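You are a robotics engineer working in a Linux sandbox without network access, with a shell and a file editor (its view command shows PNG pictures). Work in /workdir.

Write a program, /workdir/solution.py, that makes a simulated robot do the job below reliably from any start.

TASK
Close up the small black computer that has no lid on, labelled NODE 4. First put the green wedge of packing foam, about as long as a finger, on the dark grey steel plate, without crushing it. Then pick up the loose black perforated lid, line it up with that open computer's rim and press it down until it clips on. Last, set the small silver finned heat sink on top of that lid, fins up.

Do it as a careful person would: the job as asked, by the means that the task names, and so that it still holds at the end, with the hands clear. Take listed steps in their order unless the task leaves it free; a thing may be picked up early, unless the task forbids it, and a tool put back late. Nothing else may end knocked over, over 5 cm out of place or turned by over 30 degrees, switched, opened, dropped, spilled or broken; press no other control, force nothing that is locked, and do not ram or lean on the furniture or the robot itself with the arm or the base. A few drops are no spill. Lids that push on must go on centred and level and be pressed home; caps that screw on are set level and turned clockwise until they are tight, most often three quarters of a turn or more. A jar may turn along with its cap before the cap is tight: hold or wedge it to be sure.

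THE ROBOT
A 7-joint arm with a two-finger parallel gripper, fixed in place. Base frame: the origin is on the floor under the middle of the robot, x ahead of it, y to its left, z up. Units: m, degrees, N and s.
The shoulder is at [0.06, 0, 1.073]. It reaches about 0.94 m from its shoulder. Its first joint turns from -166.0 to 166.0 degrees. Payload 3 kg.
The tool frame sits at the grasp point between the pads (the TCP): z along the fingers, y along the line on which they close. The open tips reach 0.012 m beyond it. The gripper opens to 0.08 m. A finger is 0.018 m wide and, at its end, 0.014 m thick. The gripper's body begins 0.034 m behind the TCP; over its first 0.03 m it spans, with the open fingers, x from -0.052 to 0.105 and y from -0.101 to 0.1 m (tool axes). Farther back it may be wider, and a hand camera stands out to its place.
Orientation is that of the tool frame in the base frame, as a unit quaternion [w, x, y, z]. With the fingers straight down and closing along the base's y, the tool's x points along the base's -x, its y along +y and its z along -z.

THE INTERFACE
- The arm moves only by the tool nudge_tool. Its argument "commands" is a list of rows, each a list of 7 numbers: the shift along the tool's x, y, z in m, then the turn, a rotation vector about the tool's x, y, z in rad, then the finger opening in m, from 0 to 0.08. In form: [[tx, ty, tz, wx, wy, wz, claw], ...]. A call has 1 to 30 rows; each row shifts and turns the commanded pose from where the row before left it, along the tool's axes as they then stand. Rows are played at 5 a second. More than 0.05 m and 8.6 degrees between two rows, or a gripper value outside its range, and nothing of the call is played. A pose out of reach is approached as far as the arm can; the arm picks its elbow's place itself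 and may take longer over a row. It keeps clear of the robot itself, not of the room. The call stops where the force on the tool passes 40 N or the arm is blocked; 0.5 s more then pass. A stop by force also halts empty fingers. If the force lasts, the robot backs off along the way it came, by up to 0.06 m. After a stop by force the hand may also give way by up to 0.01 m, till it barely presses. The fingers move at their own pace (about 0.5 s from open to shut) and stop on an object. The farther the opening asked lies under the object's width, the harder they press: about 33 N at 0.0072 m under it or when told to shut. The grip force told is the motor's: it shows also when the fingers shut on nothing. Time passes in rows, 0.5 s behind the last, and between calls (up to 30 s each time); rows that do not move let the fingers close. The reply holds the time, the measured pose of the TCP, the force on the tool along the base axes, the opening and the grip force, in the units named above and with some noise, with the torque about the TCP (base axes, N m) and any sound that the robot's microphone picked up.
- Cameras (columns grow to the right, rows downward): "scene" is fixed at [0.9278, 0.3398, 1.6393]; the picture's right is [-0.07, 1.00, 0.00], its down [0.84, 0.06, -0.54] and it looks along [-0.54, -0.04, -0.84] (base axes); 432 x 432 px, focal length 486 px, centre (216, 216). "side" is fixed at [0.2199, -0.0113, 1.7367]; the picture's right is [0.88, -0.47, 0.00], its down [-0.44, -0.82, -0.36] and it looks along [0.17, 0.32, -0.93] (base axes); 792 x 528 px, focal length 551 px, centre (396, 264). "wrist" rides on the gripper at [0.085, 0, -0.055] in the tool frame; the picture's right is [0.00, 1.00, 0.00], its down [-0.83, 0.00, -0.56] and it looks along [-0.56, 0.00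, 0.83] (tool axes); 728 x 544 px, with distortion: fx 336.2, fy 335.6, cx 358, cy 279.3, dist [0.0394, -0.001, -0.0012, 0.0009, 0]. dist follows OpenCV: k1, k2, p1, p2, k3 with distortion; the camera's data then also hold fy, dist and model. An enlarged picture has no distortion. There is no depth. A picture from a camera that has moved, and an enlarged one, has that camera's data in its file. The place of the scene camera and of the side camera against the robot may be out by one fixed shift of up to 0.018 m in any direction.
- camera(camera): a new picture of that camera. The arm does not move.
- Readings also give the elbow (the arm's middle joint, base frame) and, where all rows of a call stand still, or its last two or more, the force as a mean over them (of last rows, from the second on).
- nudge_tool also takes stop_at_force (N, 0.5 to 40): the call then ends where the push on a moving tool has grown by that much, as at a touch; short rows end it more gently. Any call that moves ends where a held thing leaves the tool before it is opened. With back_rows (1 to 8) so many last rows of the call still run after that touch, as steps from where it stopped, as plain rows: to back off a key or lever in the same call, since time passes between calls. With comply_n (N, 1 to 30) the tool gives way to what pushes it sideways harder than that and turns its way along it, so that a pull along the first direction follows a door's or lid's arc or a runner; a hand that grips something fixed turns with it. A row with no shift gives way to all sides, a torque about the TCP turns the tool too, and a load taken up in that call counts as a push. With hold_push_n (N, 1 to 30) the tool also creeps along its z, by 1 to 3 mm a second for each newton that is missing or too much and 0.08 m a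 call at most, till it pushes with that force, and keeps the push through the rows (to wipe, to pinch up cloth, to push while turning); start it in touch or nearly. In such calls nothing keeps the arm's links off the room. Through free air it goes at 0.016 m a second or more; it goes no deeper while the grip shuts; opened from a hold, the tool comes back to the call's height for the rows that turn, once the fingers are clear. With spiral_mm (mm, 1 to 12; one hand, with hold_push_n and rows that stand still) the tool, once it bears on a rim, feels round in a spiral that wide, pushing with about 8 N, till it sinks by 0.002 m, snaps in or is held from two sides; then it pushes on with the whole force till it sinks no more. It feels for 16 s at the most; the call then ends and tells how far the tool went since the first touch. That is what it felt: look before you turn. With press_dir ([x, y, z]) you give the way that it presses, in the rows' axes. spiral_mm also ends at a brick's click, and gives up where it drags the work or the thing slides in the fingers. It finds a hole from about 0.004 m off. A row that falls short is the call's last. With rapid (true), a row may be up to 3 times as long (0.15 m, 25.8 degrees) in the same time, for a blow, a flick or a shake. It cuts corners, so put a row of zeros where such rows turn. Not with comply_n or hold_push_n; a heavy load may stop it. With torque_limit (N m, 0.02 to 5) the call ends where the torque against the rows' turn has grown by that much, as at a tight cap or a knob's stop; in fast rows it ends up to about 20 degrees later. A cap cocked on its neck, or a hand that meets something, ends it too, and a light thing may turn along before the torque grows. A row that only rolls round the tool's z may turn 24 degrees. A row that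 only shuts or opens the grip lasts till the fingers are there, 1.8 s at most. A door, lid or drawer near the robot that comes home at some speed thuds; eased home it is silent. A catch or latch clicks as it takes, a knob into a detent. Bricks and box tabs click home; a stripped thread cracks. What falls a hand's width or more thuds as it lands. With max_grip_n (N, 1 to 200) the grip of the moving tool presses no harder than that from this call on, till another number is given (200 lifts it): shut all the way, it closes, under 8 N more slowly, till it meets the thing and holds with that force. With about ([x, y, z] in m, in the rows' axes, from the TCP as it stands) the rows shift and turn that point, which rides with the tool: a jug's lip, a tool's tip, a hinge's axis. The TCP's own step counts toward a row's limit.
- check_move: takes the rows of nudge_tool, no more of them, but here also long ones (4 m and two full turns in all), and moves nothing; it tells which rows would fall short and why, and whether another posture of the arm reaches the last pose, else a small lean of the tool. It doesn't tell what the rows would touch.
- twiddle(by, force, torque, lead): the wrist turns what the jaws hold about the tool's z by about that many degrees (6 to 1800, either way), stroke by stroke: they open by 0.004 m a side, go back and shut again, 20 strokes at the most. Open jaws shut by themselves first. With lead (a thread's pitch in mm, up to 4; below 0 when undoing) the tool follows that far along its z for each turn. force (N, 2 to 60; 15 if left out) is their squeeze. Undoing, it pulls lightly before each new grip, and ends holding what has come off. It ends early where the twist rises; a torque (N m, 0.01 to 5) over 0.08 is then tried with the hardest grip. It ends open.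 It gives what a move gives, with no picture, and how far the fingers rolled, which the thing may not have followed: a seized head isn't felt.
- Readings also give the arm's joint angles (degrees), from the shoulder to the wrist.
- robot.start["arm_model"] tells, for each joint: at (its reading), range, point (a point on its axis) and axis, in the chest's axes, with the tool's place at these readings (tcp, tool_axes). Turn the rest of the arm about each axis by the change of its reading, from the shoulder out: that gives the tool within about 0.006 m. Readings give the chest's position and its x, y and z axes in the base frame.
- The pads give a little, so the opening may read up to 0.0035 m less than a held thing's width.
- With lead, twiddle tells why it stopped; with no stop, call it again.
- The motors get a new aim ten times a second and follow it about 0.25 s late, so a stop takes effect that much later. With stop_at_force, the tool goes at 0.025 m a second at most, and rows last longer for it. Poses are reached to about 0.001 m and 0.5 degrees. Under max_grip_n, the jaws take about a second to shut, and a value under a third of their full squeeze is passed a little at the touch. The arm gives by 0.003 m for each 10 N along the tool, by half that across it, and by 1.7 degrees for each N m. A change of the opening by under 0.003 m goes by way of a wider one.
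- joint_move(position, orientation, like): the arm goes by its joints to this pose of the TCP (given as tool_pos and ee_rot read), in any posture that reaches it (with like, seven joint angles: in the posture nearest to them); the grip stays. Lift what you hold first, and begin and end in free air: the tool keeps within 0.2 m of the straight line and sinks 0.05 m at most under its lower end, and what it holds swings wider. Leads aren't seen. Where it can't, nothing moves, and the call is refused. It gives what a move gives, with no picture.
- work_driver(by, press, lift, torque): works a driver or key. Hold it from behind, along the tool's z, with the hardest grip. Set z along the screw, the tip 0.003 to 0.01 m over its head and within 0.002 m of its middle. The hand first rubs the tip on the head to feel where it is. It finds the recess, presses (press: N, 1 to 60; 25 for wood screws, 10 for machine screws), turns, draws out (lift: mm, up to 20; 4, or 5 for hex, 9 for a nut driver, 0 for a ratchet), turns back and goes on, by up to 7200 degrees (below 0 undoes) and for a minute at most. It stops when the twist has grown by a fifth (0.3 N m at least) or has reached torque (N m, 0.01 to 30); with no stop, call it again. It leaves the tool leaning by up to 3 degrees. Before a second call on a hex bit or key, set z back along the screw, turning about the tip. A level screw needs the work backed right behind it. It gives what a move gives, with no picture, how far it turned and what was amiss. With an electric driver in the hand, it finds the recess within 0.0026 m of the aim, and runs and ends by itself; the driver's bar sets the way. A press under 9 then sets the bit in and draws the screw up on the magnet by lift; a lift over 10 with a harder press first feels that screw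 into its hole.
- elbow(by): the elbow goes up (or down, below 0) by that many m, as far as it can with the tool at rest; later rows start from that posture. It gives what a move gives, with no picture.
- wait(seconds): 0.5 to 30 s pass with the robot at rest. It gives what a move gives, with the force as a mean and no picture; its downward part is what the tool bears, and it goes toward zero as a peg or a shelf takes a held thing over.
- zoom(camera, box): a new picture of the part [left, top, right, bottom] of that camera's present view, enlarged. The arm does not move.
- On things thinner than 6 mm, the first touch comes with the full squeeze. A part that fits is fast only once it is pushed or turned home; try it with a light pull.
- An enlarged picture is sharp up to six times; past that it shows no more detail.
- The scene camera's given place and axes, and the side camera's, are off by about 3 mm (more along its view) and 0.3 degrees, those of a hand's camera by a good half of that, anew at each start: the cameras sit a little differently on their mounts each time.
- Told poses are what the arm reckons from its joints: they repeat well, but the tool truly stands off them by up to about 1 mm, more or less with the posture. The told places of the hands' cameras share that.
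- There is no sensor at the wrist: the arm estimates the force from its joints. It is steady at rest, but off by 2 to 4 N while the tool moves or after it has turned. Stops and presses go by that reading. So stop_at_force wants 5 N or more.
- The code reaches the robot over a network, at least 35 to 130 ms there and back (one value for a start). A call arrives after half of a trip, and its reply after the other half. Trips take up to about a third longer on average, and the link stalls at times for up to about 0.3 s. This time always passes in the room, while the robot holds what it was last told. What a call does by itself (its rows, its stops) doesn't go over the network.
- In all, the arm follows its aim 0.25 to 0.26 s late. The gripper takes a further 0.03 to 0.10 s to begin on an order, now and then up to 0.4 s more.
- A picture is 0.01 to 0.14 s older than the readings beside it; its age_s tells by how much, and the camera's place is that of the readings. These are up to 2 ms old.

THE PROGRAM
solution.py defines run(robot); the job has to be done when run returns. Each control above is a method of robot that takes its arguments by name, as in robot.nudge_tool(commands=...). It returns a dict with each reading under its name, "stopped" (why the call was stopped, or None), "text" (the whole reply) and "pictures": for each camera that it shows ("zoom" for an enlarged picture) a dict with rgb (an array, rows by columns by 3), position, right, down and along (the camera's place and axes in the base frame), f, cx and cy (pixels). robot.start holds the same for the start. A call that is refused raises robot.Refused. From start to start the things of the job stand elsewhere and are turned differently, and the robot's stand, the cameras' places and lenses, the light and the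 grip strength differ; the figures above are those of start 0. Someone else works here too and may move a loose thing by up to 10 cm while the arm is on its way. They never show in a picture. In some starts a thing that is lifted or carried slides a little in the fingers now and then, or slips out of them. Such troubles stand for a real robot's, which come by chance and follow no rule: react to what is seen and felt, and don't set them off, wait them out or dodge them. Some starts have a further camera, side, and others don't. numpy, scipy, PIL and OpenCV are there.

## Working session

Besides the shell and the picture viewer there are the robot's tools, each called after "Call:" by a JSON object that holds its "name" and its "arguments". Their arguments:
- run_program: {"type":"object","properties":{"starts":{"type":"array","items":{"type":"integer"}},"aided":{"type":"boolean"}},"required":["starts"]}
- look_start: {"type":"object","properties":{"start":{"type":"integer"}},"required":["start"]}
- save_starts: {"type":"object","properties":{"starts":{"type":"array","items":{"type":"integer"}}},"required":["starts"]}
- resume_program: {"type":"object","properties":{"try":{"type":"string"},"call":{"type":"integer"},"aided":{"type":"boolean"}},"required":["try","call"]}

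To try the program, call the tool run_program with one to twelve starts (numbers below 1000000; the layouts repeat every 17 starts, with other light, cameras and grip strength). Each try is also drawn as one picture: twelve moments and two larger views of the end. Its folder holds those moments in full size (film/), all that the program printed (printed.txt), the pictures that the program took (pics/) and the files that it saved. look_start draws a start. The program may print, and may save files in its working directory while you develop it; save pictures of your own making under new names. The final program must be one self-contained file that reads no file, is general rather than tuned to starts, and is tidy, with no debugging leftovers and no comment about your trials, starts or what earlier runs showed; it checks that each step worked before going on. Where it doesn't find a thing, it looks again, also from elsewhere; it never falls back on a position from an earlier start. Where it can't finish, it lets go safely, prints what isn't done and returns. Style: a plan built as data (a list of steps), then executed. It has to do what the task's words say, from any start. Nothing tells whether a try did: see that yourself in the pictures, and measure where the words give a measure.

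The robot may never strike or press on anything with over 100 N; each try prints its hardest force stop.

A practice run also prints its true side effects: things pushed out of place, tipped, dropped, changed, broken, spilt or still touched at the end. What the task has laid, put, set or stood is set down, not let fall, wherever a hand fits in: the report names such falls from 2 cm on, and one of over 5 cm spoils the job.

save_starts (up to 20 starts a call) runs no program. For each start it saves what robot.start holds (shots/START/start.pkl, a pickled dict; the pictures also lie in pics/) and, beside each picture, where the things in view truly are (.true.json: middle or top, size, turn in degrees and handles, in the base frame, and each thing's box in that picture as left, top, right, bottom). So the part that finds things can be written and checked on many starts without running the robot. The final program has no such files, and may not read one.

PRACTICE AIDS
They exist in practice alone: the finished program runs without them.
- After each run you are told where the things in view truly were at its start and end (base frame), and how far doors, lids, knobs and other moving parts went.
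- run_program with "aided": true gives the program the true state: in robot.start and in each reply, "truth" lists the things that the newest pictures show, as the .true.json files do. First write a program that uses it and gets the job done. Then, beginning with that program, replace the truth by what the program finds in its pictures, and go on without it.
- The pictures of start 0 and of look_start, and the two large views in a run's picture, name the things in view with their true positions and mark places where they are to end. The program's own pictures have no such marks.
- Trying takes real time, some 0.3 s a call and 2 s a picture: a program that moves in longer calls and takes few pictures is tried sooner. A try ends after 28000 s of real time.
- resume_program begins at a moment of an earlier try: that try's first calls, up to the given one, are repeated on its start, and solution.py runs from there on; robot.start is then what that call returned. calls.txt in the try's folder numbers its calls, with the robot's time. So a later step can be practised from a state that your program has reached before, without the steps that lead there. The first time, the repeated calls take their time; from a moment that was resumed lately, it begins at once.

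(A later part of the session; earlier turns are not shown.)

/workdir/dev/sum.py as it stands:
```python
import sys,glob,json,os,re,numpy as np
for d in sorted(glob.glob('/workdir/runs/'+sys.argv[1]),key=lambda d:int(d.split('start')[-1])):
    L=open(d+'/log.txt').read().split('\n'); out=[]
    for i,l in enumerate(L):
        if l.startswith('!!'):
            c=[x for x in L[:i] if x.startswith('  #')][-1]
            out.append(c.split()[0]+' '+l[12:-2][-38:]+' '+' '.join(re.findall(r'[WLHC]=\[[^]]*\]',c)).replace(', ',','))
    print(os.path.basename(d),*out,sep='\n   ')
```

```bash
cd /workdir && python3 dev/sum.py '017*'; dev/lg 017_start15 16 62 | cut -c1-150; echo; dev/lg 017_start2 16 32 | cut -c1-150
```

```text
017_start1
   #27 gers lost their hold on the foam wedge W=[0.381,0.049,0.794,169.0,0.0]
   #45 gers lost their hold on the foam wedge W=[0.38,0.048,0.794,169.0,0.0]
   #63 gers lost their hold on the foam wedge W=[0.38,0.049,0.793,170.0,1.0]
   #65 gers lost their hold on the foam wedge W=[0.381,0.052,0.793,172.0,0.0]
   #84 gers lost their hold on the foam wedge W=[0.38,0.053,0.795,172.0,1.0]
017_start2
017_start8
017_start9
017_start11
   #23 gers lost their hold on the foam wedge W=[0.376,-0.702,0.831,139.0,41.0]
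   #41 gers lost their hold on the foam wedge W=[0.377,-0.701,0.831,138.0,40.0]
   #60 gers lost their hold on the foam wedge W=[0.006,-0.572,0.839,180.0,44.0]
   #85 the fingers lost their hold on the lid L=[0.384,-0.708,0.832,178.0,0.0]
   #130 the lid is nowhere to be seen 
   #172 the lid is nowhere to be seen 
   #214 the lid is nowhere to be seen 
   #257 the lid is nowhere to be seen 
   #299 the lid is nowhere to be seen 
   #341 the lid is nowhere to be seen 
   #383 the lid is nowhere to be seen 
   #425 the lid is nowhere to be seen 
   #468 the lid is nowhere to be seen 
017_start12
017_start13
017_start15
   #23 gers lost their hold on the foam wedge W=[0.697,0.335,0.835,-98.0,19.0]
   #43 gers lost their hold on the foam wedge W=[0.547,0.203,0.789,-128.0,0.0]
   #63 gers lost their hold on the foam wedge 
   #82 gers lost their hold on the foam wedge W=[0.5,0.02,0.795,171.0,3.0]
   #103 gers lost their hold on the foam wedge W=[0.485,0.029,0.794,165.0,0.0]
   #132 gers lost their hold on the foam wedge W=[0.363,0.218,0.789,-167.0,0.0]
   #149 gers lost their hold on the foam wedge W=[0.364,0.218,0.788,-167.0,0.0]
   #152 gers lost their hold on the foam wedge W=[0.363,0.218,0.789,-167.0,0.0]
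measure_wedge -> ([0.693 0.3314 0.8388] yaw 120.9 tilt 11.2)
 #14 15.1 6 [0.6928,0.3313,0.8811] F [3.2,2.7,0.4] w 0.0801 0.1 
measure_wedge -> ([0.6952 0.3318 0.8393] yaw 121.7 tilt 1.2)
 #16 16.8 2 [0.6952,0.3318,0.8805] F [2.5,1.7,-0.8] w 0.0801 0.1 
 #17 18.0 2 [0.6953,0.3317,0.8805] F [2.7,2.1,-1.0] w 0.042 0.1 
 #18 20.6 10 S6 [0.6953,0.3325,0.854] F [0.6,0.1,1.4] w 0.042 0.1 
 #19 24.0 14 S6 [0.695,0.332,0.842] F [-0.6,0.2,1.2] w 0.042 0.0 
 #20 25.9 5 [0.6949,0.332,0.842] F [-0.6,0.2,1.1] w 0.0339 0.1 
 #21 27.5 5 [0.695,0.3319,0.842] F [-0.6,0.2,1.0] w 0.0269 0.1 
 #22 29.1 5 [0.6949,0.3322,0.8428] F [-0.2,-0.1,-0.2] w 0.0196 1.2 LEFT W=[0.698,0.339,0.834,-92.0,8.0] C=[0.708,0.333,0.817,88.0,0.0]
 #23 30.5 4 [0.6949,0.3318,0.8645] F [-0.7,0.0,-0.9] w 0.0192 0.1 W=[0.697,0.335,0.835,-98.0,19.0]
!! Setback('the fingers lost their hold on the foam wedge')
== recover
 #24 31.3 1 [0.6949,0.3319,0.8644] F [-0.6,0.1,-0.7] w 0.0192 0.2 
 #25 32.1 1 [0.6949,0.3319,0.8645] F [-0.7,0.2,-0.6] w 0.0192 0.1 
 #26 32.9 1 [0.6949,0.3319,0.8645] F [-0.5,0.2,-0.5] w 0.0192 0.0 
 #27 34.0 2 [0.6949,0.3319,0.8645] F [-0.7,0.2,-0.6] w 0.0343 0.1 
 #28 35.0 2 [0.6949,0.3319,0.8645] F [-0.6,0.3,-0.6] w 0.0343 0.1 
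== pick_wedge
 #29 36.2 3 [0.6954,0.3326,0.9173] F [0.7,0.0,-1.6] w 0.0801 0.0 
measure_wedge -> ([0.6962 0.3257 0.8419] yaw 114.7 tilt 15.0)
 #31 38.2 3 [0.6958,0.3256,0.885] F [-0.7,0.1,-0.8] w 0.0801 0.0 
measure_wedge -> ([0.6974 0.3211 0.8445] yaw 114.0 tilt 8.2)
 #33 40.1 2 [0.6971,0.3217,0.885] F [-0.7,0.7,-0.8] w 0.0801 0.1 
 #34 41.3 2 [0.697,0.3218,0.8851] F [-0.4,0.7,-0.5] w 0.042 0.0 
 #35 44.3 12 S6 [0.6971,0.3206,0.8542] F [1.0,-0.2,0.6] w 0.042 0.1 
 #36 47.7 14 S6 [0.6968,0.3207,0.842] F [0.3,-1.7,0.6] w 0.042 0.0 
 #37 49.5 5 [0.697,0.3203,0.8423] F [0.1,-1.2,-0.2] w 0.0339 0.0 
 #38 51.3 5 [0.697,0.3203,0.8423] F [-0.1,-1.1,-0.2] w 0.0269 0.1 W=[0.698,0.334,0.834,-98.0,18.0]
 #39 53.4 5 [0.697,0.3203,0.8431] F [0.0,-0.9,-0.6] w 0.0206 6.1 LEFT W=[0.698,0.334,0.834,-99.0,8.0] C=[0.708,0.333,0.817,87.0,0.0]
 #40 54.8 4 [0.6969,0.3199,0.8634] F [-0.5,-1.3,0.0] w 0.0192 2.1 W=[0.697,0.334,0.854,-99.0,8.0]
== lay_wedge
 #41 57.0 8 [0.5255,0.3412,0.8268] F [-0.7,-0.5,-0.8] w 0.0192 1.8 W=[0.526,0.356,0.817,-99.0,8.0]
 #42 'scene'} W=[0.526,0.355,0.817,-99.0,8.0]
 #43 60.3 15 [0.5196,0.0944,0.8413] F [-1.8,-1.5,-1.0] w 0.0189 0.0 LEFT W=[0.547,0.203,0.789,-128.0,0.0]
!! Setback('the fingers lost their hold on the foam wedge')
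== recover
 #44 61.0 1 [0.5193,0.0958,0.8412] F [-2.6,-1.2,-1.0] w 0.0189 0.0 
 #45 61.8 1 [0.5193,0.0958,0.8412] F [-2.7,-1.2,-1.1] w 0.0189 0.2 
 #46 62.6 1 [0.5193,0.0958,0.8413] F [-2.7,-1.1,-1.2] w 0.0189 0.0 
 #47 63.8 2 [0.5193,0.0958,0.8413] F [-2.6,-1.1,-1.2] w 0.0339 0.0 
 #48 64.8 2 [0.5193,0.0958,0.8413] F [-2.7,-1.0,-1.1] w 0.0339 0.1 
== pick_wedge
 #49 66.2 4 [0.5219,0.1765,0.8807] F [-2.1,-2.6,-0.6] w 0.0794 0.0 
measure_wedge -> ([0.5428 0.2065 0.786 ] yaw 82.4 tilt 8.2)
 #51 68.7 6 [0.5425,0.2059,0.8273] F [-1.9,-0.5,0.1] w 0.0794 0.1 
measure_wedge -> ([0.5405 0.1989 0.789 ] yaw 86.2 tilt 2.1)

measure_wedge -> ([0.7434 0.3323 0.8377] yaw 121.7 tilt 17.2)
 #14 16.1 6 [0.7427,0.3324,0.8808] F [0.5,-0.8,1.5] w 0.08 0.1 
measure_wedge -> ([0.7454 0.3308 0.8399] yaw 121.4 tilt 2.3)
 #16 17.9 2 [0.7455,0.3305,0.8807] F [0.1,0.0,2.2] w 0.08 0.2 
 #17 19.2 2 [0.7455,0.3305,0.8808] F [-0.1,0.3,2.3] w 0.042 0.1 
 #18 22.0 11 S6 [0.7458,0.3302,0.8538] F [-0.5,-0.9,0.5] w 0.042 0.0 
 #19 25.4 14 S6 [0.7455,0.3313,0.8423] F [2.2,0.6,-0.3] w 0.042 0.0 
 #20 27.2 5 [0.7454,0.3311,0.8421] F [2.4,0.7,-0.4] w 0.034 0.0 
 #21 29.0 5 [0.7455,0.3311,0.8421] F [2.0,1.0,-0.2] w 0.0269 0.1 W=[0.747,0.34,0.835,-90.0,13.0]
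 #22 31.1 5 [0.7456,0.3315,0.8428] F [0.8,-0.2,-0.1] w 0.0188 2.4 LEFT W=[0.748,0.34,0.834,-92.0,9.0] C=[0.757,0.332,0.817,89.0,0.0]
 #23 32.5 4 [0.7455,0.3317,0.8635] F [-0.2,-0.1,1.0] w 0.0188 2.2 W=[0.748,0.34,0.855,-92.0,9.0]
== lay_wedge
 #24 34.7 8 [0.5755,0.3405,0.8248] F [2.5,0.0,-0.3] w 0.0188 1.9 W=[0.578,0.349,0.816,-92.0,9.0]
 #25 'scene'}
 #26 41.2 26 [0.3561,-0.0455,0.8458] F [0.2,1.3,-3.9] w 0.0188 2.1 W=[0.355,-0.053,0.837,99.0,9.0]
search steel plate -> [0.4922,([ 0.3596 -0.0491 0.7816] yaw 131.3 tilt 0.0)]
 #28 44.9 14 [0.3556,-0.0453,0.8652] F [-0.1,1.1,-2.4] w 0.0188 1.5 W=[0.364,-0.046,0.856,-171.0,9.0]
```

```bash
cd /workdir && for s in 15 1; do dev/lg 017_start$s | grep -e " w 0.0[12]" | awk '{ $5="";$6=""; print}' | grep -v " 1 \[.* 0\.[012] *$" | grep -v "w 0.02[67]. 0" | cut -c1-110; echo; done | head -70; dev/lg 017_start13 26 40 | cut -c1-120
```

```text
#22 29.1 5 [0.6949,0.3322,0.8428]   w 0.0196 1.2 LEFT W=[0.698,0.339,0.834,-92.0,8.0] C=[0.708,0.333,0.817,88.
#23 30.5 4 [0.6949,0.3318,0.8645]   w 0.0192 0.1 W=[0.697,0.335,0.835,-98.0,19.0]
#39 53.4 5 [0.697,0.3203,0.8431]   w 0.0206 6.1 LEFT W=[0.698,0.334,0.834,-99.0,8.0] C=[0.708,0.333,0.817,87.0
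#40 54.8 4 [0.6969,0.3199,0.8634]   w 0.0192 2.1 W=[0.697,0.334,0.854,-99.0,8.0]
#41 57.0 8 [0.5255,0.3412,0.8268]   w 0.0192 1.8 W=[0.526,0.356,0.817,-99.0,8.0]
#43 60.3 15 [0.5196,0.0944,0.8413]   w 0.0189 0.0 LEFT W=[0.547,0.203,0.789,-128.0,0.0]
#61 84.3 5 [0.5405,0.1988,0.7939]   w 0.0185 0.3 LEFT W=[0.547,0.203,0.789,-127.0,0.0]
#62 85.9 5 [0.5411,0.1991,0.7951]   w 0.0143 6.3 W=[0.548,0.203,0.789,-127.0,0.0]
#63 88.3 5 [0.5411,0.1994,0.8339]   w 0.0133 0.2 LEFT
#67 91.9 2 [0.5411,0.1994,0.8339]   w 0.0283 0.1
#68 92.9 2 [0.5411,0.1994,0.8339]   w 0.0283 0.0
#79 110.0 5 [0.5418,0.1984,0.7942]   w 0.0199 3.3 LEFT
#80 111.6 5 [0.5414,0.1985,0.8333]   w 0.0192 2.4 W=[0.548,0.203,0.828,-127.0,0.0]
#82 114.6 10 [0.4838,0.0078,0.848]   w 0.0189 0.0 LEFT W=[0.5,0.02,0.795,171.0,3.0]
#83 115.3 1 [0.4834,0.0081,0.8476]   w 0.0189 0.0 W=[0.499,0.021,0.794,163.0,0.0]
#99 137.4 5 [0.4959,0.0253,0.8023]   w 0.0168 23.4 ); the commanded pose is now the measured one W=[0.5,0.02,0
#100 139.0 5 [0.4954,0.0252,0.8311]   w 0.0196 1.9 W=[0.5,0.02,0.825,163.0,0.0]
#103 144.8 20 [0.2034,0.4253,0.9816]   w 0.0189 0.1 W=[0.485,0.029,0.794,165.0,0.0]
#125 178.3 5 [0.4793,0.0333,0.7993]   w 0.0224 0.4 LEFT W=[0.485,0.029,0.794,166.0,0.0]
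#126 179.9 5 [0.4793,0.0333,0.7997]   w 0.0143 7.4
#127 181.3 4 [0.4786,0.0332,0.8292]   w 0.0143 7.1 W=[0.484,0.029,0.823,166.0,0.0]
#130 186.9 19 [0.2045,0.4259,0.9802]   w 0.0143 7.1 W=[0.211,0.426,0.974,-142.0,3.0]
#132 190.9 20 [0.4503,0.1729,0.8953]   w 0.0136 0.0 LEFT thud W=[0.363,0.218,0.789,-167.0,0.0]
#136 194.3 2 [0.4487,0.1756,0.8956]   w 0.0283 0.0
#137 195.3 2 [0.4487,0.1756,0.8956]   w 0.0283 0.0
#148 212.2 5 [0.3572,0.2198,0.7937]   w 0.0206 4.0 LEFT W=[0.364,0.218,0.789,-167.0,1.0]
#149 213.3 5 [0.3574,0.2201,0.8092]   w 0.0185 0.0 LEFT W=[0.364,0.218,0.788,-167.0,0.0]
#150 214.1 1 [0.358,0.2203,0.8095]   w 0.0185 0.2 W=[0.364,0.218,0.789,-167.0,0.0]
#151 214.9 1 [0.3579,0.2203,0.8095]   w 0.0185 0.6
#152 216.1 3 [0.3575,0.2204,0.828]   w 0.0185 0.1 W=[0.363,0.218,0.789,-167.0,0.0]

#21 28.6 5 [0.6956,0.3323,0.8438]   w 0.027 0.1
#22 30.0 5 [0.6956,0.3323,0.8442]   w 0.0214 0.1 LEFT W=[0.697,0.34,0.834,-92.0,9.0] C=[0.706,0.332,0.817,89.0
#23 32.4 5 [0.6956,0.3326,0.8446]   w 0.0143 6.1
#24 34.3 4 [0.6955,0.3319,0.8656]   w 0.0139 6.8 W=[0.697,0.34,0.855,-92.0,9.0]
#25 36.5 8 [0.5207,0.3423,0.8271]   w 0.0141 6.6 W=[0.522,0.35,0.817,-92.0,9.0]
#27 41.9 18 [0.3735,0.0372,0.8485]   w 0.0122 0.0 LEFT W=[0.381,0.049,0.794,169.0,0.0]
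#44 65.3 5 [0.3777,0.0539,0.8005]   w 0.0194 1.7 LEFT
#45 67.0 5 [0.3782,0.054,0.8311]   w 0.0192 0.0 LEFT W=[0.38,0.048,0.794,169.0,0.0]
#61 87.5 5 [0.3757,0.0532,0.7995]   w 0.027 0.2
#62 89.0 5 [0.3756,0.0532,0.7995]   w 0.0206 6.2 LEFT W=[0.38,0.049,0.794,170.0,0.0]
#63 90.0 5 [0.376,0.053,0.8086]   w 0.0206 6.4 LEFT W=[0.38,0.049,0.793,170.0,1.0]
#64 91.4 1 [0.3763,0.0526,0.8093]   w 0.0201 3.4 LEFT W=[0.381,0.048,0.794,170.0,0.0]
#65 92.3 4 [0.3768,0.0531,0.8144]   w 0.0189 0.1 LEFT W=[0.381,0.052,0.793,172.0,0.0]
#66 93.1 1 [0.3765,0.0529,0.8146]   w 0.019 0.3
#81 113.3 5 [0.3758,0.0578,0.7993]   w 0.027 0.0
#82 114.8 5 [0.3758,0.0578,0.7993]   w 0.0214 0.1 LEFT W=[0.381,0.054,0.794,172.0,0.0]
#83 115.8 5 [0.3748,0.0569,0.8028]   w 0.0143 15.3 ); the commanded pose is now the measured one W=[0.379,0.05
#84 117.0 5 [0.3756,0.0576,0.8157]   w 0.0138 2.9 LEFT W=[0.38,0.053,0.795,172.0,1.0]
#85 118.3 1 [0.3756,0.0573,0.816]   w 0.0139 6.7
#86 119.5 3 [0.3754,0.0571,0.8328]   w 0.0139 7.5 W=[0.38,0.053,0.812,172.0,1.0]
#88 121.6 5 [0.3785,0.027,0.8542]   w 0.0139 7.3 W=[0.381,0.021,0.833,151.0,2.0]
#90 123.0 3 [0.3847,0.0215,0.8139]   w 0.0139 7.7 W=[0.388,0.016,0.794,151.0,0.0]
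#91 124.3 15 S6   [0.9,0.4,0.4] w 0.0138 7.8 TOUCH W=[0.387,0.016,0.794,151.0,0.0]
#130 178.4 5 [0.5459,0.3298,0.7949]   w 0.027 39.9 H=[0.543,0.329,0.786,105.0,0.0]
#131 180.4 7 [0.5455,0.329,0.8452]   w 0.027 40.2 H=[0.543,0.328,0.836,105.0,0.0]
#132 183.4 12 [0.5219,0.3349,0.8285]   w 0.027 39.7 H=[0.521,0.332,0.819,179.0,0.0]
#133 185.6 8 [0.7048,0.3329,0.8686]   w 0.027 40.0 H=[0.704,0.331,0.858,179.0,1.0]
#135 186.8 2 [0.7059,0.3332,0.8562]   w 0.027 39.9 H=[0.705,0.331,0.845,180.0,1.0]
#136 189.7 15 S6   [-1.5,-0.3,1.1] w 0.027 39.7 TOUCH H=[0.705,0.331,0.838,179.0,1.0]

 #23 30.9 4 [0.744,0.3327,0.8655] F [-0.6,0.2,-0.5] w 0.0194 2.0 W=[0.749,0.337,0.858,-93.0,13.0]
== lay_wedge
 #24 33.1 8 [0.5656,0.3431,0.8272] F [-1.3,-0.6,-1.8] w 0.0194 1.0 W=[0.572,0.343,0.818,-93.0,12.0]
 #25 'scene'}
 #26 'side'} W=[0.573,0.343,0.818,-93.0,12.0]
 #27 38.0 15 [0.2222,0.4191,0.9799] F [-1.0,-0.6,-2.1] w 0.0194 1.2 W=[0.225,0.409,0.969,-145.0,13.0]
 #28 'scene'}
 #29 42.8 16 [0.352,0.0421,0.8465] F [0.2,0.0,-0.7] w 0.0194 1.0 W=[0.362,0.041,0.836,-74.0,13.0]
search steel plate -> [0.7678,([0.3593 0.046 0.782 ] yaw 139.0 tilt 0.0)]
 #31 44.2 3 [0.3594,0.0451,0.8133] F [-1.1,-1.8,0.4] w 0.0194 1.2 W=[0.37,0.044,0.802,-74.0,13.0]
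 #32 47.1 16 S6 [0.3602,0.0454,0.8029] F [1.2,1.7,0.0] w 0.02 2.6 TOUCH W=[0.371,0.044,0.794,-74.0,0.0]
 #33 48.3 2 [0.3602,0.0454,0.8029] F [0.4,1.6,-0.7] w 0.0418 0.1 
 #34 50.0 5 [0.3603,0.0454,0.8678] F [0.4,-1.1,-2.1] w 0.0418 0.0 
== check_wedge
 #35 51.2 2 [0.3602,0.0444,0.8676] F [1.0,0.2,-2.1] w 0.0797 0.0 
```

```bash
cd /workdir && cat > solution.py <<'E'
import numpy as np
def run(robot):
    f=open('log.txt','w')
    def n(rows,**k):
        r=robot.nudge_tool(commands=rows,**k); t=[t for t in r.get('truth') or [] if t['name']=='foam wedge']
        return '%.1f/%.1f%s'%(r['width']*1000,r['gripper_force'],'' if not r['stopped'] else 'L' if 'left' in r['stopped'] else 'S'),r['clock'],t and t[0]['centre'][2]
    Z=lambda o,dz=0:[0,0,dz,0,0,0,o]
    _,t,_=n([Z(0.042,0.002)]*1)
    for o,mg in [(0,3),(0,4),(0,5),(0,6),(0,8),(0.010,4)]*3:
        a,t1,_=n([Z(o)],max_grip_n=mg)
        s=[n([Z(o)])[0] for i in range(4)]
        l=n([Z(o,-0.005)]*2+[Z(o)]); d=n([Z(o,0.005)]*2+[Z(o)])
        op=n([Z(0.042)]*2,max_grip_n=200)
        print(o,mg,'t%.1f'%(t1-t),a,*s,'up',l[0],l[2],d[0],'open',op[0],file=f,flush=True); t=op[1]
E
```

```text
(no output)
```

Call:
{"name": "resume_program", "arguments": {"try": "017_start13", "call": 33, "aided": true}}

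```text
start 13: the program ran to its end; ended at 228 s after 145 calls; force stops 4, the hardest at 47 N; side effects: none; picture: runs/018_start13/film.png
truly, at the start (base frame, m): foam wedge middle [0.746, 0.34, 0.835], turned -91.0 degrees; steel plate middle [0.36, 0.045, 0.782], turned 139.0 degrees; studded computer middle [0.76, 0.333, 0.817], turned 87.0 degrees; heat sink middle [0.493, 0.588, 0.785], turned 90.0 degrees; black computer lid middle [0.48, 0.3, 0.782], turned -90.0 degrees; torn card scrap middle [0.808, 0.096, 0.783], its own corners [[0.802, 0.134, 0.783], [0.771, 0.09, 0.791], [0.819, 0.061, 0.786], [0.848, 0.104, 0.784]], 100% lying open; node 4 power button middle [0.739, 0.286, 0.82], slid to -0.0 (shut 0.0, open 0.001); dark foam shaving middle [0.841, 0.171, 0.781], turned -90.0 degrees; adapter lead middle [0.882, 0.105, 0.793]; adapter lead plug middle [0.801, 0.296, 0.813], turned 87.0 degrees
truly, at the end (base frame, m): foam wedge middle [0.375, 0.04, 0.794], turned -73.0 degrees; steel plate middle [0.36, 0.045, 0.782], turned 139.0 degrees; studded computer middle [0.76, 0.333, 0.817], turned 87.0 degrees; heat sink middle [0.493, 0.588, 0.785], turned 90.0 degrees; black computer lid middle [0.48, 0.3, 0.782], turned -90.0 degrees
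truly, parts that move: node 4 power button slides from 0 (shut) to 1 (open) mm: -0 at the start, -0 to -0 on the way, -0 at the end; router reset button slides from 0 (shut) to 1 (open) mm: -0 at the start, -0 to -0 on the way, -0 at the end; node 3 power button slides from 0 (shut) to 1 (open) mm: -0 at the start, -0 to -0 on the way, -0 at the end; node 2 cooling fan turns from 0 (shut) to 360 (open) degrees: -0 at the start, -0 to -0 on the way, -0 at the end
```

```bash
cd /workdir && cat runs/018_start13/log.txt; for s in 5 6 8 10 11 12 13 14 15 16 17 18; do grep -E " w 0.0(1|2[0-4])" runs/006_start$s/log.txt | awk '{for(i=1;i<=NF;i++) if($i=="w") printf "%s/%s%s ", $(i+1),$(i+2), (index($0,"left the")?"L":"")}'; echo; done
```

```text
0 3 t2.6 20.3/8.3S 20.3/1.4 20.3/0.6 20.3/0.7 20.3/1.4 up 20.3/1.3 0.804 20.3/0.7 open 42.3/0.1
0 4 t3.4 20.5/1.5 20.0/2.1 19.6/2.0 19.1/2.2 19.1/1.8 up 19.1/1.5 0.804 19.1/1.8 open 42.1/0.1
0 5 t2.2 21.1/2.7 18.4/3.0 17.5/2.7 17.3/2.8 17.3/3.2 up 17.3/2.9 0.804 17.3/3.3 open 42.3/0.1
0 6 t2.3 20.7/3.3S 19.1/3.3 17.3/3.9 16.6/4.1 16.4/3.5 up 16.4/3.1 0.803 16.4/3.3 open 42.5/0.1
0 8 t2.1 20.9/7.4 18.5/4.7 16.0/6.9 15.3/5.4 15.3/4.9 up 15.3/4.9 0.804 15.3/5.4 open 42.3/0.1
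0.01 4 t2.2 21.1/2.7 21.4/4.3 21.4/4.8 21.4/5.4 21.6/5.7 up 19.8/2.2 0.802 19.4/2.2 open 42.5/0.1
0 3 t2.0 22.1/1.9 20.3/1.5 20.3/0.9 20.3/1.1 20.3/1.2 up 20.3/1.3 0.804 20.3/0.9 open 42.3/0.1
0 4 t2.2 21.1/2.2 21.4/5.3 21.8/6.1 21.8/6.1 21.8/5.4 up 20.0/2.4 0.805 19.3/1.9 open 42.1/0.1
0 5 t2.7 20.2/2.5 19.1/2.3 18.2/3.1 17.1/3.5 16.9/2.8 up 16.9/3.2 0.804 16.9/3.2 open 41.9/0.1
0 6 t2.6 19.4/3.4 18.2/4.2 16.9/3.4 16.4/4.2 16.2/3.8 up 16.2/3.4 0.804 16.2/3.3 open 42.1/0.1
0 8 t2.2 20.9/8.5 18.4/5.4 16.0/7.1 15.3/4.8 15.3/5.1 up 18.4/14.7 0.802 20.5/9.6 open 41.9/0.0
0.01 4 t2.7 20.9/1.9 20.2/2.0 19.8/1.2 19.4/1.0 19.1/1.3 up 18.9/1.7 0.803 19.1/2.5 open 41.9/0.1
0 3 t2.8 21.1/3.0 20.7/1.2 20.7/1.6 20.7/0.8 20.7/1.7 up 20.7/1.8 0.803 20.9/2.4 open 41.9/0.1
0 4 t2.7 20.5/1.6 20.2/1.1 19.6/1.8 19.3/1.8 19.3/1.7 up 19.3/1.0 0.803 19.3/1.8 open 42.1/0.1
0 5 t2.5 20.9/3.3 20.5/7.2S 19.6/1.8 18.9/3.4 17.8/3.2 up 17.5/2.2 0.804 17.5/2.3 open 41.6/0.1
0 6 t2.6 20.0/1.4 18.7/4.1 17.6/3.9 16.9/3.9 16.0/4.3 up 16.0/4.0 0.803 16.0/4.1 open 42.1/0.0
0 8 t2.2 21.4/6.2S 22.0/7.7 22.0/7.5 22.0/7.5 22.0/7.5 up 18.7/7.6 0.802 18.0/10.0 open 41.8/0.0
0.01 4 t2.1 20.9/2.6 19.3/2.0 19.1/1.6 19.1/1.9 19.1/1.9 up 19.1/2.1 0.802 19.3/2.6 open 42.1/0.1
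0.0218/2.9 0.0208/2.9 0.0182/2.1 0.0182/2.5 
0.0239/2.4 0.0202/3.0 0.0181/3.2 0.0179/2.1 
0.019/10.5 0.0174/3.0 0.0177/3.1 0.0177/3.7 
0.0227/1.9 0.0198/2.7 0.0195/2.1 0.0195/1.7 
0.0215/2.0 0.0191/2.7 0.0211/2.0 0.0187/2.9 0.0187/2.3 0.0187/2.1 
0.0227/2.5 0.0194/1.7 0.0193/1.6 0.0196/2.9 
0.0221/4.4 0.0207/0.3 0.0207/1.7 0.0205/1.2 0.0207/1.4 
0.0191/8.8 0.0155/13.3 0.0158/4.9 0.0158/4.6 0.0116/0.0 
0.0217/3.2 0.0189/2.0 0.0199/2.2 0.0199/1.9 
0.0228/2.6 0.0201/1.6 0.0191/1.0 0.0191/1.7 
0.0221/2.5 0.0204/2.8 0.0194/2.1 0.019/2.3 
0.0233/2.8 0.0191/3.6 0.0176/2.9 0.0183/5.1 
```

```bash
cd /workdir && cat > solution.py <<'E'
import numpy as np
def run(robot):
    f=open('log.txt','w')
    def n(rows,**k): return robot.nudge_tool(commands=rows,**k)
    Z=lambda o,dz=0:[0,0,dz,0,0,0,o]
    r=robot.start
    for z in (0.7980,0.7995,0.801,0.8025,0.804,0.8055,0.807,0.8085):
        out=[]
        for mg in (3,4,3,4,3,4):
            r0=n([Z(0.036,r['tool_pos'][2]-z)],max_grip_n=200)
            a=n([Z(0)],max_grip_n=mg); b=n([Z(0)]*5)
            out.append(' '.join('%.1f/%.0f/%.0f%s'%(x['width']*1000,x['gripper_force'],x['wrist_force'][2]-r0['wrist_force'][2],'' if not x['stopped'] else 'L' if 'left' in x['stopped'] else 'S') for x in (a,b)))
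            r=n([Z(0.036)]*2,max_grip_n=200)
        print(z,r0['tool_pos'][2],' | '.join(out),[t['centre'] for t in r['truth'] if t['name']=='foam wedge'],file=f,flush=True)
E
```

```text
(no output)
```

Call:
{"name": "resume_program", "arguments": {"try": "017_start13", "call": 33, "aided": true}}

```text
start 13: the program ran to its end; ended at 335 s after 192 calls; force stops 5, the hardest at 50 N; side effects: none; picture: runs/019_start13/film.png
truly, at the start (base frame, m): foam wedge middle [0.746, 0.34, 0.835], turned -91.0 degrees; steel plate middle [0.36, 0.045, 0.782], turned 139.0 degrees; studded computer middle [0.76, 0.333, 0.817], turned 87.0 degrees; heat sink middle [0.493, 0.588, 0.785], turned 90.0 degrees; black computer lid middle [0.48, 0.3, 0.782], turned -90.0 degrees; torn card scrap middle [0.808, 0.096, 0.783], its own corners [[0.802, 0.134, 0.783], [0.771, 0.09, 0.791], [0.819, 0.061, 0.786], [0.848, 0.104, 0.784]], 100% lying open; node 4 power button middle [0.739, 0.286, 0.82], slid to -0.0 (shut 0.0, open 0.001); dark foam shaving middle [0.841, 0.171, 0.781], turned -90.0 degrees; adapter lead middle [0.882, 0.105, 0.793]; adapter lead plug middle [0.801, 0.296, 0.813], turned 87.0 degrees
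truly, at the end (base frame, m): foam wedge middle [0.392, 0.027, 0.794], turned -59.0 degrees; steel plate middle [0.36, 0.045, 0.782], turned 139.0 degrees; studded computer middle [0.76, 0.333, 0.817], turned 87.0 degrees; heat sink middle [0.493, 0.588, 0.785], turned 90.0 degrees; black computer lid middle [0.48, 0.3, 0.782], turned -90.0 degrees; torn card scrap middle [0.808, 0.096, 0.783], its own corners [[0.802, 0.134, 0.783], [0.771, 0.09, 0.791], [0.819, 0.061, 0.786], [0.848, 0.104, 0.784]], 100% lying open
truly, parts that move: node 4 power button slides from 0 (shut) to 1 (open) mm: -0 at the start, -0 to -0 on the way, -0 at the end
```

```bash
cd /workdir && cat runs/019_start13/log.txt
```

```text
0.798 0.7979 20.9/1/-0 20.9/1/-0 | 21.6/2/0 19.6/2/0 | 22.1/2/1 20.9/1/1 | 20.9/2/-1 20.0/1/-1 | 20.7/2/-0 20.5/1/-1 | 21.1/3/-0 19.1/2/-1 [[0.371, 0.044, 0.794]]
0.7995 0.8003 20.7/2/0 20.5/1/0 | 21.2/2/1 19.4/2/1 | 22.1/2/0 19.1/1/0 | 21.1/2/-0 19.8/3/0 | 20.2/0/-2 20.2/1/-2 | 21.1/3/-0 19.4/2/-0 [[0.371, 0.043, 0.794]]
0.801 0.8009 20.7/1/0 20.5/1/-0 | 21.8/5/6S 20.2/4/2S | 19.4/9/1 19.3/2/2 | 21.2/3/1 20.0/2/4S | 20.5/7/6S 20.0/2/2 | 20.9/2/0 19.6/1/0 [[0.375, 0.043, 0.794]]
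0.8025 0.8018 20.5/10/1 20.2/2/0 | 21.1/2/1 19.4/2/1 | 21.2/2/0 21.2/5/5 | 21.2/3/0 20.5/4/2S | 20.0/2/1 19.4/1/0 | 21.2/2/1 18.7/2/1 [[0.378, 0.041, 0.794]]
0.804 0.8042 20.5/1/-0 20.5/1/0 | 21.1/3/0 19.1/2/-0 | 20.5/1/-0 20.3/1/-0 | 22.0/2/-0 20.0/3/0 | 21.1/2/0 21.1/2/0 | 21.1/2/1 19.4/2/0 [[0.378, 0.041, 0.794]]
0.8055 0.8055 21.2/2/-0 19.6/1/0 | 20.9/2/-0 19.1/2/-0 | 20.2/9/0 19.4/2/-0 | 20.9/3/3 19.6/2/2 | 20.3/2/-0 20.2/2/-0 | 20.9/3/0 19.6/2/0 [[0.378, 0.041, 0.794]]
0.807 0.8074 21.8/2/-0 20.3/2/-0 | 5.8/3/0 5.6/4/0 | 5.6/26/1 4.9/4/1 | 7.0/4/-0 5.0/4/0 | 5.8/3/-1 5.8/3/-0 | 7.2/4/-0 6.5/3/0 [[0.393, 0.031, 0.794]]
0.8085 0.8078 6.1/29/-0 4.9/5/-0 | 4.9/4/-0 5.2/6/-0 | 7.7/4/1 7.2/2/1 | 5.6/4/0 5.6/5/1 | 5.8/26/2 5.8/5/3 | 6.8/5/1 6.3/2/1 [[0.392, 0.027, 0.794]]
```

```bash
cd /workdir
dev/lg 017_start13 20 25 | cut -c1-140; cat > solution.py <<'E'
import numpy as np
def run(robot):
    f=open('log.txt','w')
    def n(rows,**k): return robot.nudge_tool(commands=rows,**k)
    Z=lambda o,dz=0:[0,0,dz,0,0,0,o]
    r=robot.start
    for z in (0.845,0.844,0.846,0.843,0.842,0.841,0.847):
        out=[]
        for mg in (3.5,3.5):
            r0=n([Z(0.036,r['tool_pos'][2]-z)],max_grip_n=200)
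            a=n([Z(0)],max_grip_n=mg); b=n([Z(0)]*5)
            out.append(' '.join('%.1f/%.1f/%.0f%s'%(x['width']*1000,x['gripper_force'],x['wrist_force'][2]-r0['wrist_force'][2],'' if not x['stopped'] else 'L' if 'left' in x['stopped'] else 'S') for x in (a,b)))
            r=n([Z(0.036)]*2,max_grip_n=200)
        print(z,r0['tool_pos'][2],' | '.join(out),[(t['centre'],t['tilt']) for t in b['truth'] if t['name']=='foam wedge'],file=f,flush=True)
E
```

```text
 #17 18.5 2 [0.7444,0.3327,0.878] F [2.5,0.7,2.5] w 0.0419 0.1 
 #18 20.9 9 S6 [0.7445,0.3328,0.8548] F [0.4,0.5,1.3] w 0.0419 0.2 
 #19 24.3 14 S6 [0.744,0.3324,0.8429] F [-0.2,-1.2,0.1] w 0.0419 0.0 
 #20 25.9 5 [0.744,0.3324,0.8429] F [-0.4,-0.9,-0.6] w 0.034 0.0 
 #21 27.7 5 [0.744,0.3324,0.8429] F [-0.9,-0.7,-0.3] w 0.027 0.1 
 #22 29.5 5 [0.744,0.3324,0.8429] F [-1.0,-0.5,-1.5] w 0.0196 2.4 W=[0.749,0.336,0.836,-93.0,13.0]
```

Call:
{"name": "resume_program", "arguments": {"try": "017_start2", "call": 19, "aided": true}}

```text
start 2: the program ran to its end; ended at 118 s after 56 calls; force stops 0; side effects: foam wedge tipped; picture: runs/020_start2/film.png
truly, at the start (base frame, m): foam wedge middle [0.746, 0.34, 0.835], turned -91.0 degrees; steel plate middle [0.359, -0.049, 0.782], turned -48.0 degrees; studded computer middle [0.76, 0.333, 0.817], turned 87.0 degrees; heat sink middle [0.5, 0.204, 0.785], turned 157.0 degrees; black computer lid middle [0.48, 0.3, 0.782], turned -90.0 degrees; router power plug middle [0.722, 0.409, 0.813], turned -92.0 degrees
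truly, at the end (base frame, m): foam wedge middle [0.766, 0.308, 0.832], turned -90.0 degrees; steel plate middle [0.359, -0.049, 0.782], turned -48.0 degrees; studded computer middle [0.774, 0.318, 0.817], turned 92.0 degrees; heat sink middle [0.5, 0.204, 0.785], turned 157.0 degrees; black computer lid middle [0.48, 0.3, 0.782], turned -90.0 degrees; node 4 power button middle [0.757, 0.27, 0.82], slid to -0.0 (shut 0.0, open 0.001); router reset button middle [0.768, 0.396, 0.819], slid to -0.0 (shut 0.0, open 0.001); memory card middle [0.775, 0.276, 0.809], turned -178.0 degrees; router power plug middle [0.722, 0.409, 0.813], turned -92.0 degrees; adapter lead plug middle [0.818, 0.285, 0.813], turned 92.0 degrees; mini router middle [0.761, 0.426, 0.817], turned -92.0 degrees; adapter lead plug middle [0.839, 0.386, 0.813], turned -92.0 degrees; clear computer lid middle [0.881, 0.363, 0.828], turned -92.0 degrees; fan-cooled computer middle [0.881, 0.352, 0.817], turned -92.0 degrees; node 2 cooling fan middle [0.882, 0.371, 0.823], turned to 0.0 degrees (shut 0.0, open 360.0); foam board middle [0.852, 0.434, 0.792], turned -90.0 degrees
truly, parts that move: node 2 cooling fan turns from 0 (shut) to 360 (open) degrees: -0 at the start, -0 to -0 on the way, 0 at the end; node 4 power button slides from 0 (shut) to 1 (open) mm: -0 at the start, -0 to -0 on the way, -0 at the end; router reset button slides from 0 (shut) to 1 (open) mm: -0 at the start, -0 to -0 on the way, -0 at the end
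```

```bash
cd /workdir && cat runs/020_start2/log.txt; dev/lg 017_start11 | grep -v -e " 1 \[" | sed -n '24,100p' | cut -c1-150 | awk '{if($1 ~ /^#/){$2="";}; print}' | grep -e "W=" -e "L=" -e "measure_" -e "=="
```

```text
0.845 0.8445 22.3/2.5/0 18.7/2.5/-0 | 20.0/11.1/1 18.7/2.2/1 [([0.748, 0.34, 0.836], 13)]
0.844 0.844 20.2/1.8/0 20.1/1.7/-0 | 20.6/0.9/-0 20.6/1.4/-0 [([0.749, 0.339, 0.834], 8)]
0.846 0.8461 22.1/10.8/-0 21.0/0.6/-0 | 21.5/2.5/0 19.8/1.3/-0 [([0.749, 0.338, 0.834], 8)]
0.843 0.8427 20.9/1.2/0 17.9/9.8/0 | 22.2/1.9/0 19.7/2.0/0 [([0.756, 0.327, 0.831], 10)]
0.842 0.8417 3.3/2.6/4 0.0/24.2/1L | 0.0/0.0/5 0.0/0.1/4 [([0.756, 0.32, 0.83], 48)]
0.841 0.8405 0.0/1.1/1 0.0/0.1/1 | 0.6/0.1/1 0.6/0.0/1 [([0.765, 0.306, 0.831], 53)]
0.847 0.8465 0.0/1.0/-0 0.0/0.9/-1 | 0.0/6.3/-1 0.0/6.8/-1 [([0.766, 0.308, 0.832], 52)]
#21  5 [0.3822,-0.6953,0.842] F [-0.3,-0.9,1.6] w 0.0269 0.0 W=[0.39,-0.697,0.835,179.0,13.0]
#22  5 [0.3821,-0.6959,0.8442] F [-0.3,-2.2,1.3] w 0.0199 1.4 LEFT W=[0.39,-0.698,0.836,177.0,8.0] C=[0.383,-0.708,0.817,-2.0,0.0]
#23  4 [0.3822,-0.6957,0.8661] F [1.5,-2.4,0.2] w 0.0187 0.1 W=[0.376,-0.702,0.831,139.0,41.0]
== recover
== pick_wedge
measure_wedge -> ([ 0.3663 -0.7008 0.8406] yaw -16.5 tilt 89.1)
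measure_wedge -> ([ 0.3644 -0.6964 0.8391] yaw -26.7 tilt 14.4)
#38  5 [0.364,-0.6967,0.8434] F [-1.7,-0.7,0.2] w 0.0265 0.3 W=[0.377,-0.702,0.831,139.0,43.0]
#39  5 [0.3645,-0.6977,0.8481] F [-0.3,-0.2,1.4] w 0.0191 0.1 LEFT W=[0.377,-0.701,0.831,140.0,43.0] C=[0.383,-0.707,0.817,-3.0,0.0]
#40  5 [0.3645,-0.698,0.8493] F [-0.2,-1.5,1.7] w 0.0133 1.0 W=[0.377,-0.702,0.831,136.0,36.0]
#41  4 [0.3642,-0.6974,0.8739] F [-2.0,0.4,0.4] w 0.0129 0.1 W=[0.377,-0.701,0.831,138.0,40.0]
== recover
== pick_wedge
measure_wedge -> ([ 0.3641 -0.6927 0.8459] yaw -31.7 tilt 12.1)
measure_wedge -> ([ 0.3668 -0.6902 0.8417] yaw 156.1 tilt 73.7)
#55  5 [0.3669,-0.6907,0.8424] F [-0.6,-1.9,-0.9] w 0.0339 0.4 W=[0.377,-0.7,0.831,136.0,42.0] C=[0.383,-0.706,0.817,-3.0,0.0]
#56  5 [0.3668,-0.6906,0.8424] F [-0.9,-1.5,-1.2] w 0.0277 2.2 LEFT W=[0.378,-0.7,0.831,132.0,44.0] C=[0.384,-0.705,0.817,-4.0,0.0]
#57  4 [0.3669,-0.6903,0.8692] F [-0.3,0.6,-1.9] w 0.0269 0.8 W=[0.378,-0.699,0.858,132.0,44.0]
== lay_wedge
#58  8 [0.39,-0.5208,0.8314] F [0.1,1.9,0.4] w 0.0269 0.4 W=[0.401,-0.53,0.82,132.0,44.0]
#60  15 [-0.0087,-0.573,0.8502] F [-1.0,-0.8,-0.2] w 0.0269 0.1 W=[0.006,-0.572,0.839,180.0,44.0]
== recover
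== lay_wedge
#64  2 [-0.0108,-0.5662,0.8516] F [-0.9,-1.4,-0.8] w 0.0269 0.6 W=[0.004,-0.565,0.84,180.0,44.0]
#66  3 [-0.0046,-0.5801,0.8119] F [1.1,-1.0,2.1] w 0.0269 0.8 W=[0.01,-0.579,0.804,179.0,43.0]
#67  14 S6 [-0.0049,-0.58,0.7989] F [0.2,0.3,-1.2] w 0.0265 0.1 W=[0.009,-0.576,0.805,-171.0,65.0]
#68  2 [-0.0049,-0.58,0.799] F [0.3,0.3,-1.3] w 0.0488 0.0 W=[0.005,-0.566,0.802,-153.0,90.0]
== check_wedge
measure_wedge -> ([ 0.0102 -0.5624 0.8003] yaw -149.8 tilt 78.8)
== pick_lid
measure_lid -> ([ 0.3491 -0.4303 0.7827] yaw 0.1 tilt 0.3)
measure_lid -> ([ 0.3496 -0.4306 0.7822] yaw 0.1 tilt 0.3)
#81  5 [0.3496,-0.431,0.7923] F [0.2,-1.0,-0.8] w 0.0659 25.0 L=[0.35,-0.431,0.782,-180.0,0.0]
#82  5 [0.3488,-0.4309,0.825] F [-1.1,-0.9,0.3] w 0.0659 24.5 L=[0.349,-0.43,0.815,180.0,0.0]
== press_lid_on
#84  5 [0.3903,-0.5204,0.8247] F [1.0,-0.3,-2.1] w 0.0659 25.6 L=[0.391,-0.52,0.815,177.0,0.0]
#85  8 [0.3811,-0.7109,0.8634] F [0.1,0.2,-2.6] w 0.0 19.5 LEFT L=[0.384,-0.708,0.832,178.0,0.0]
```

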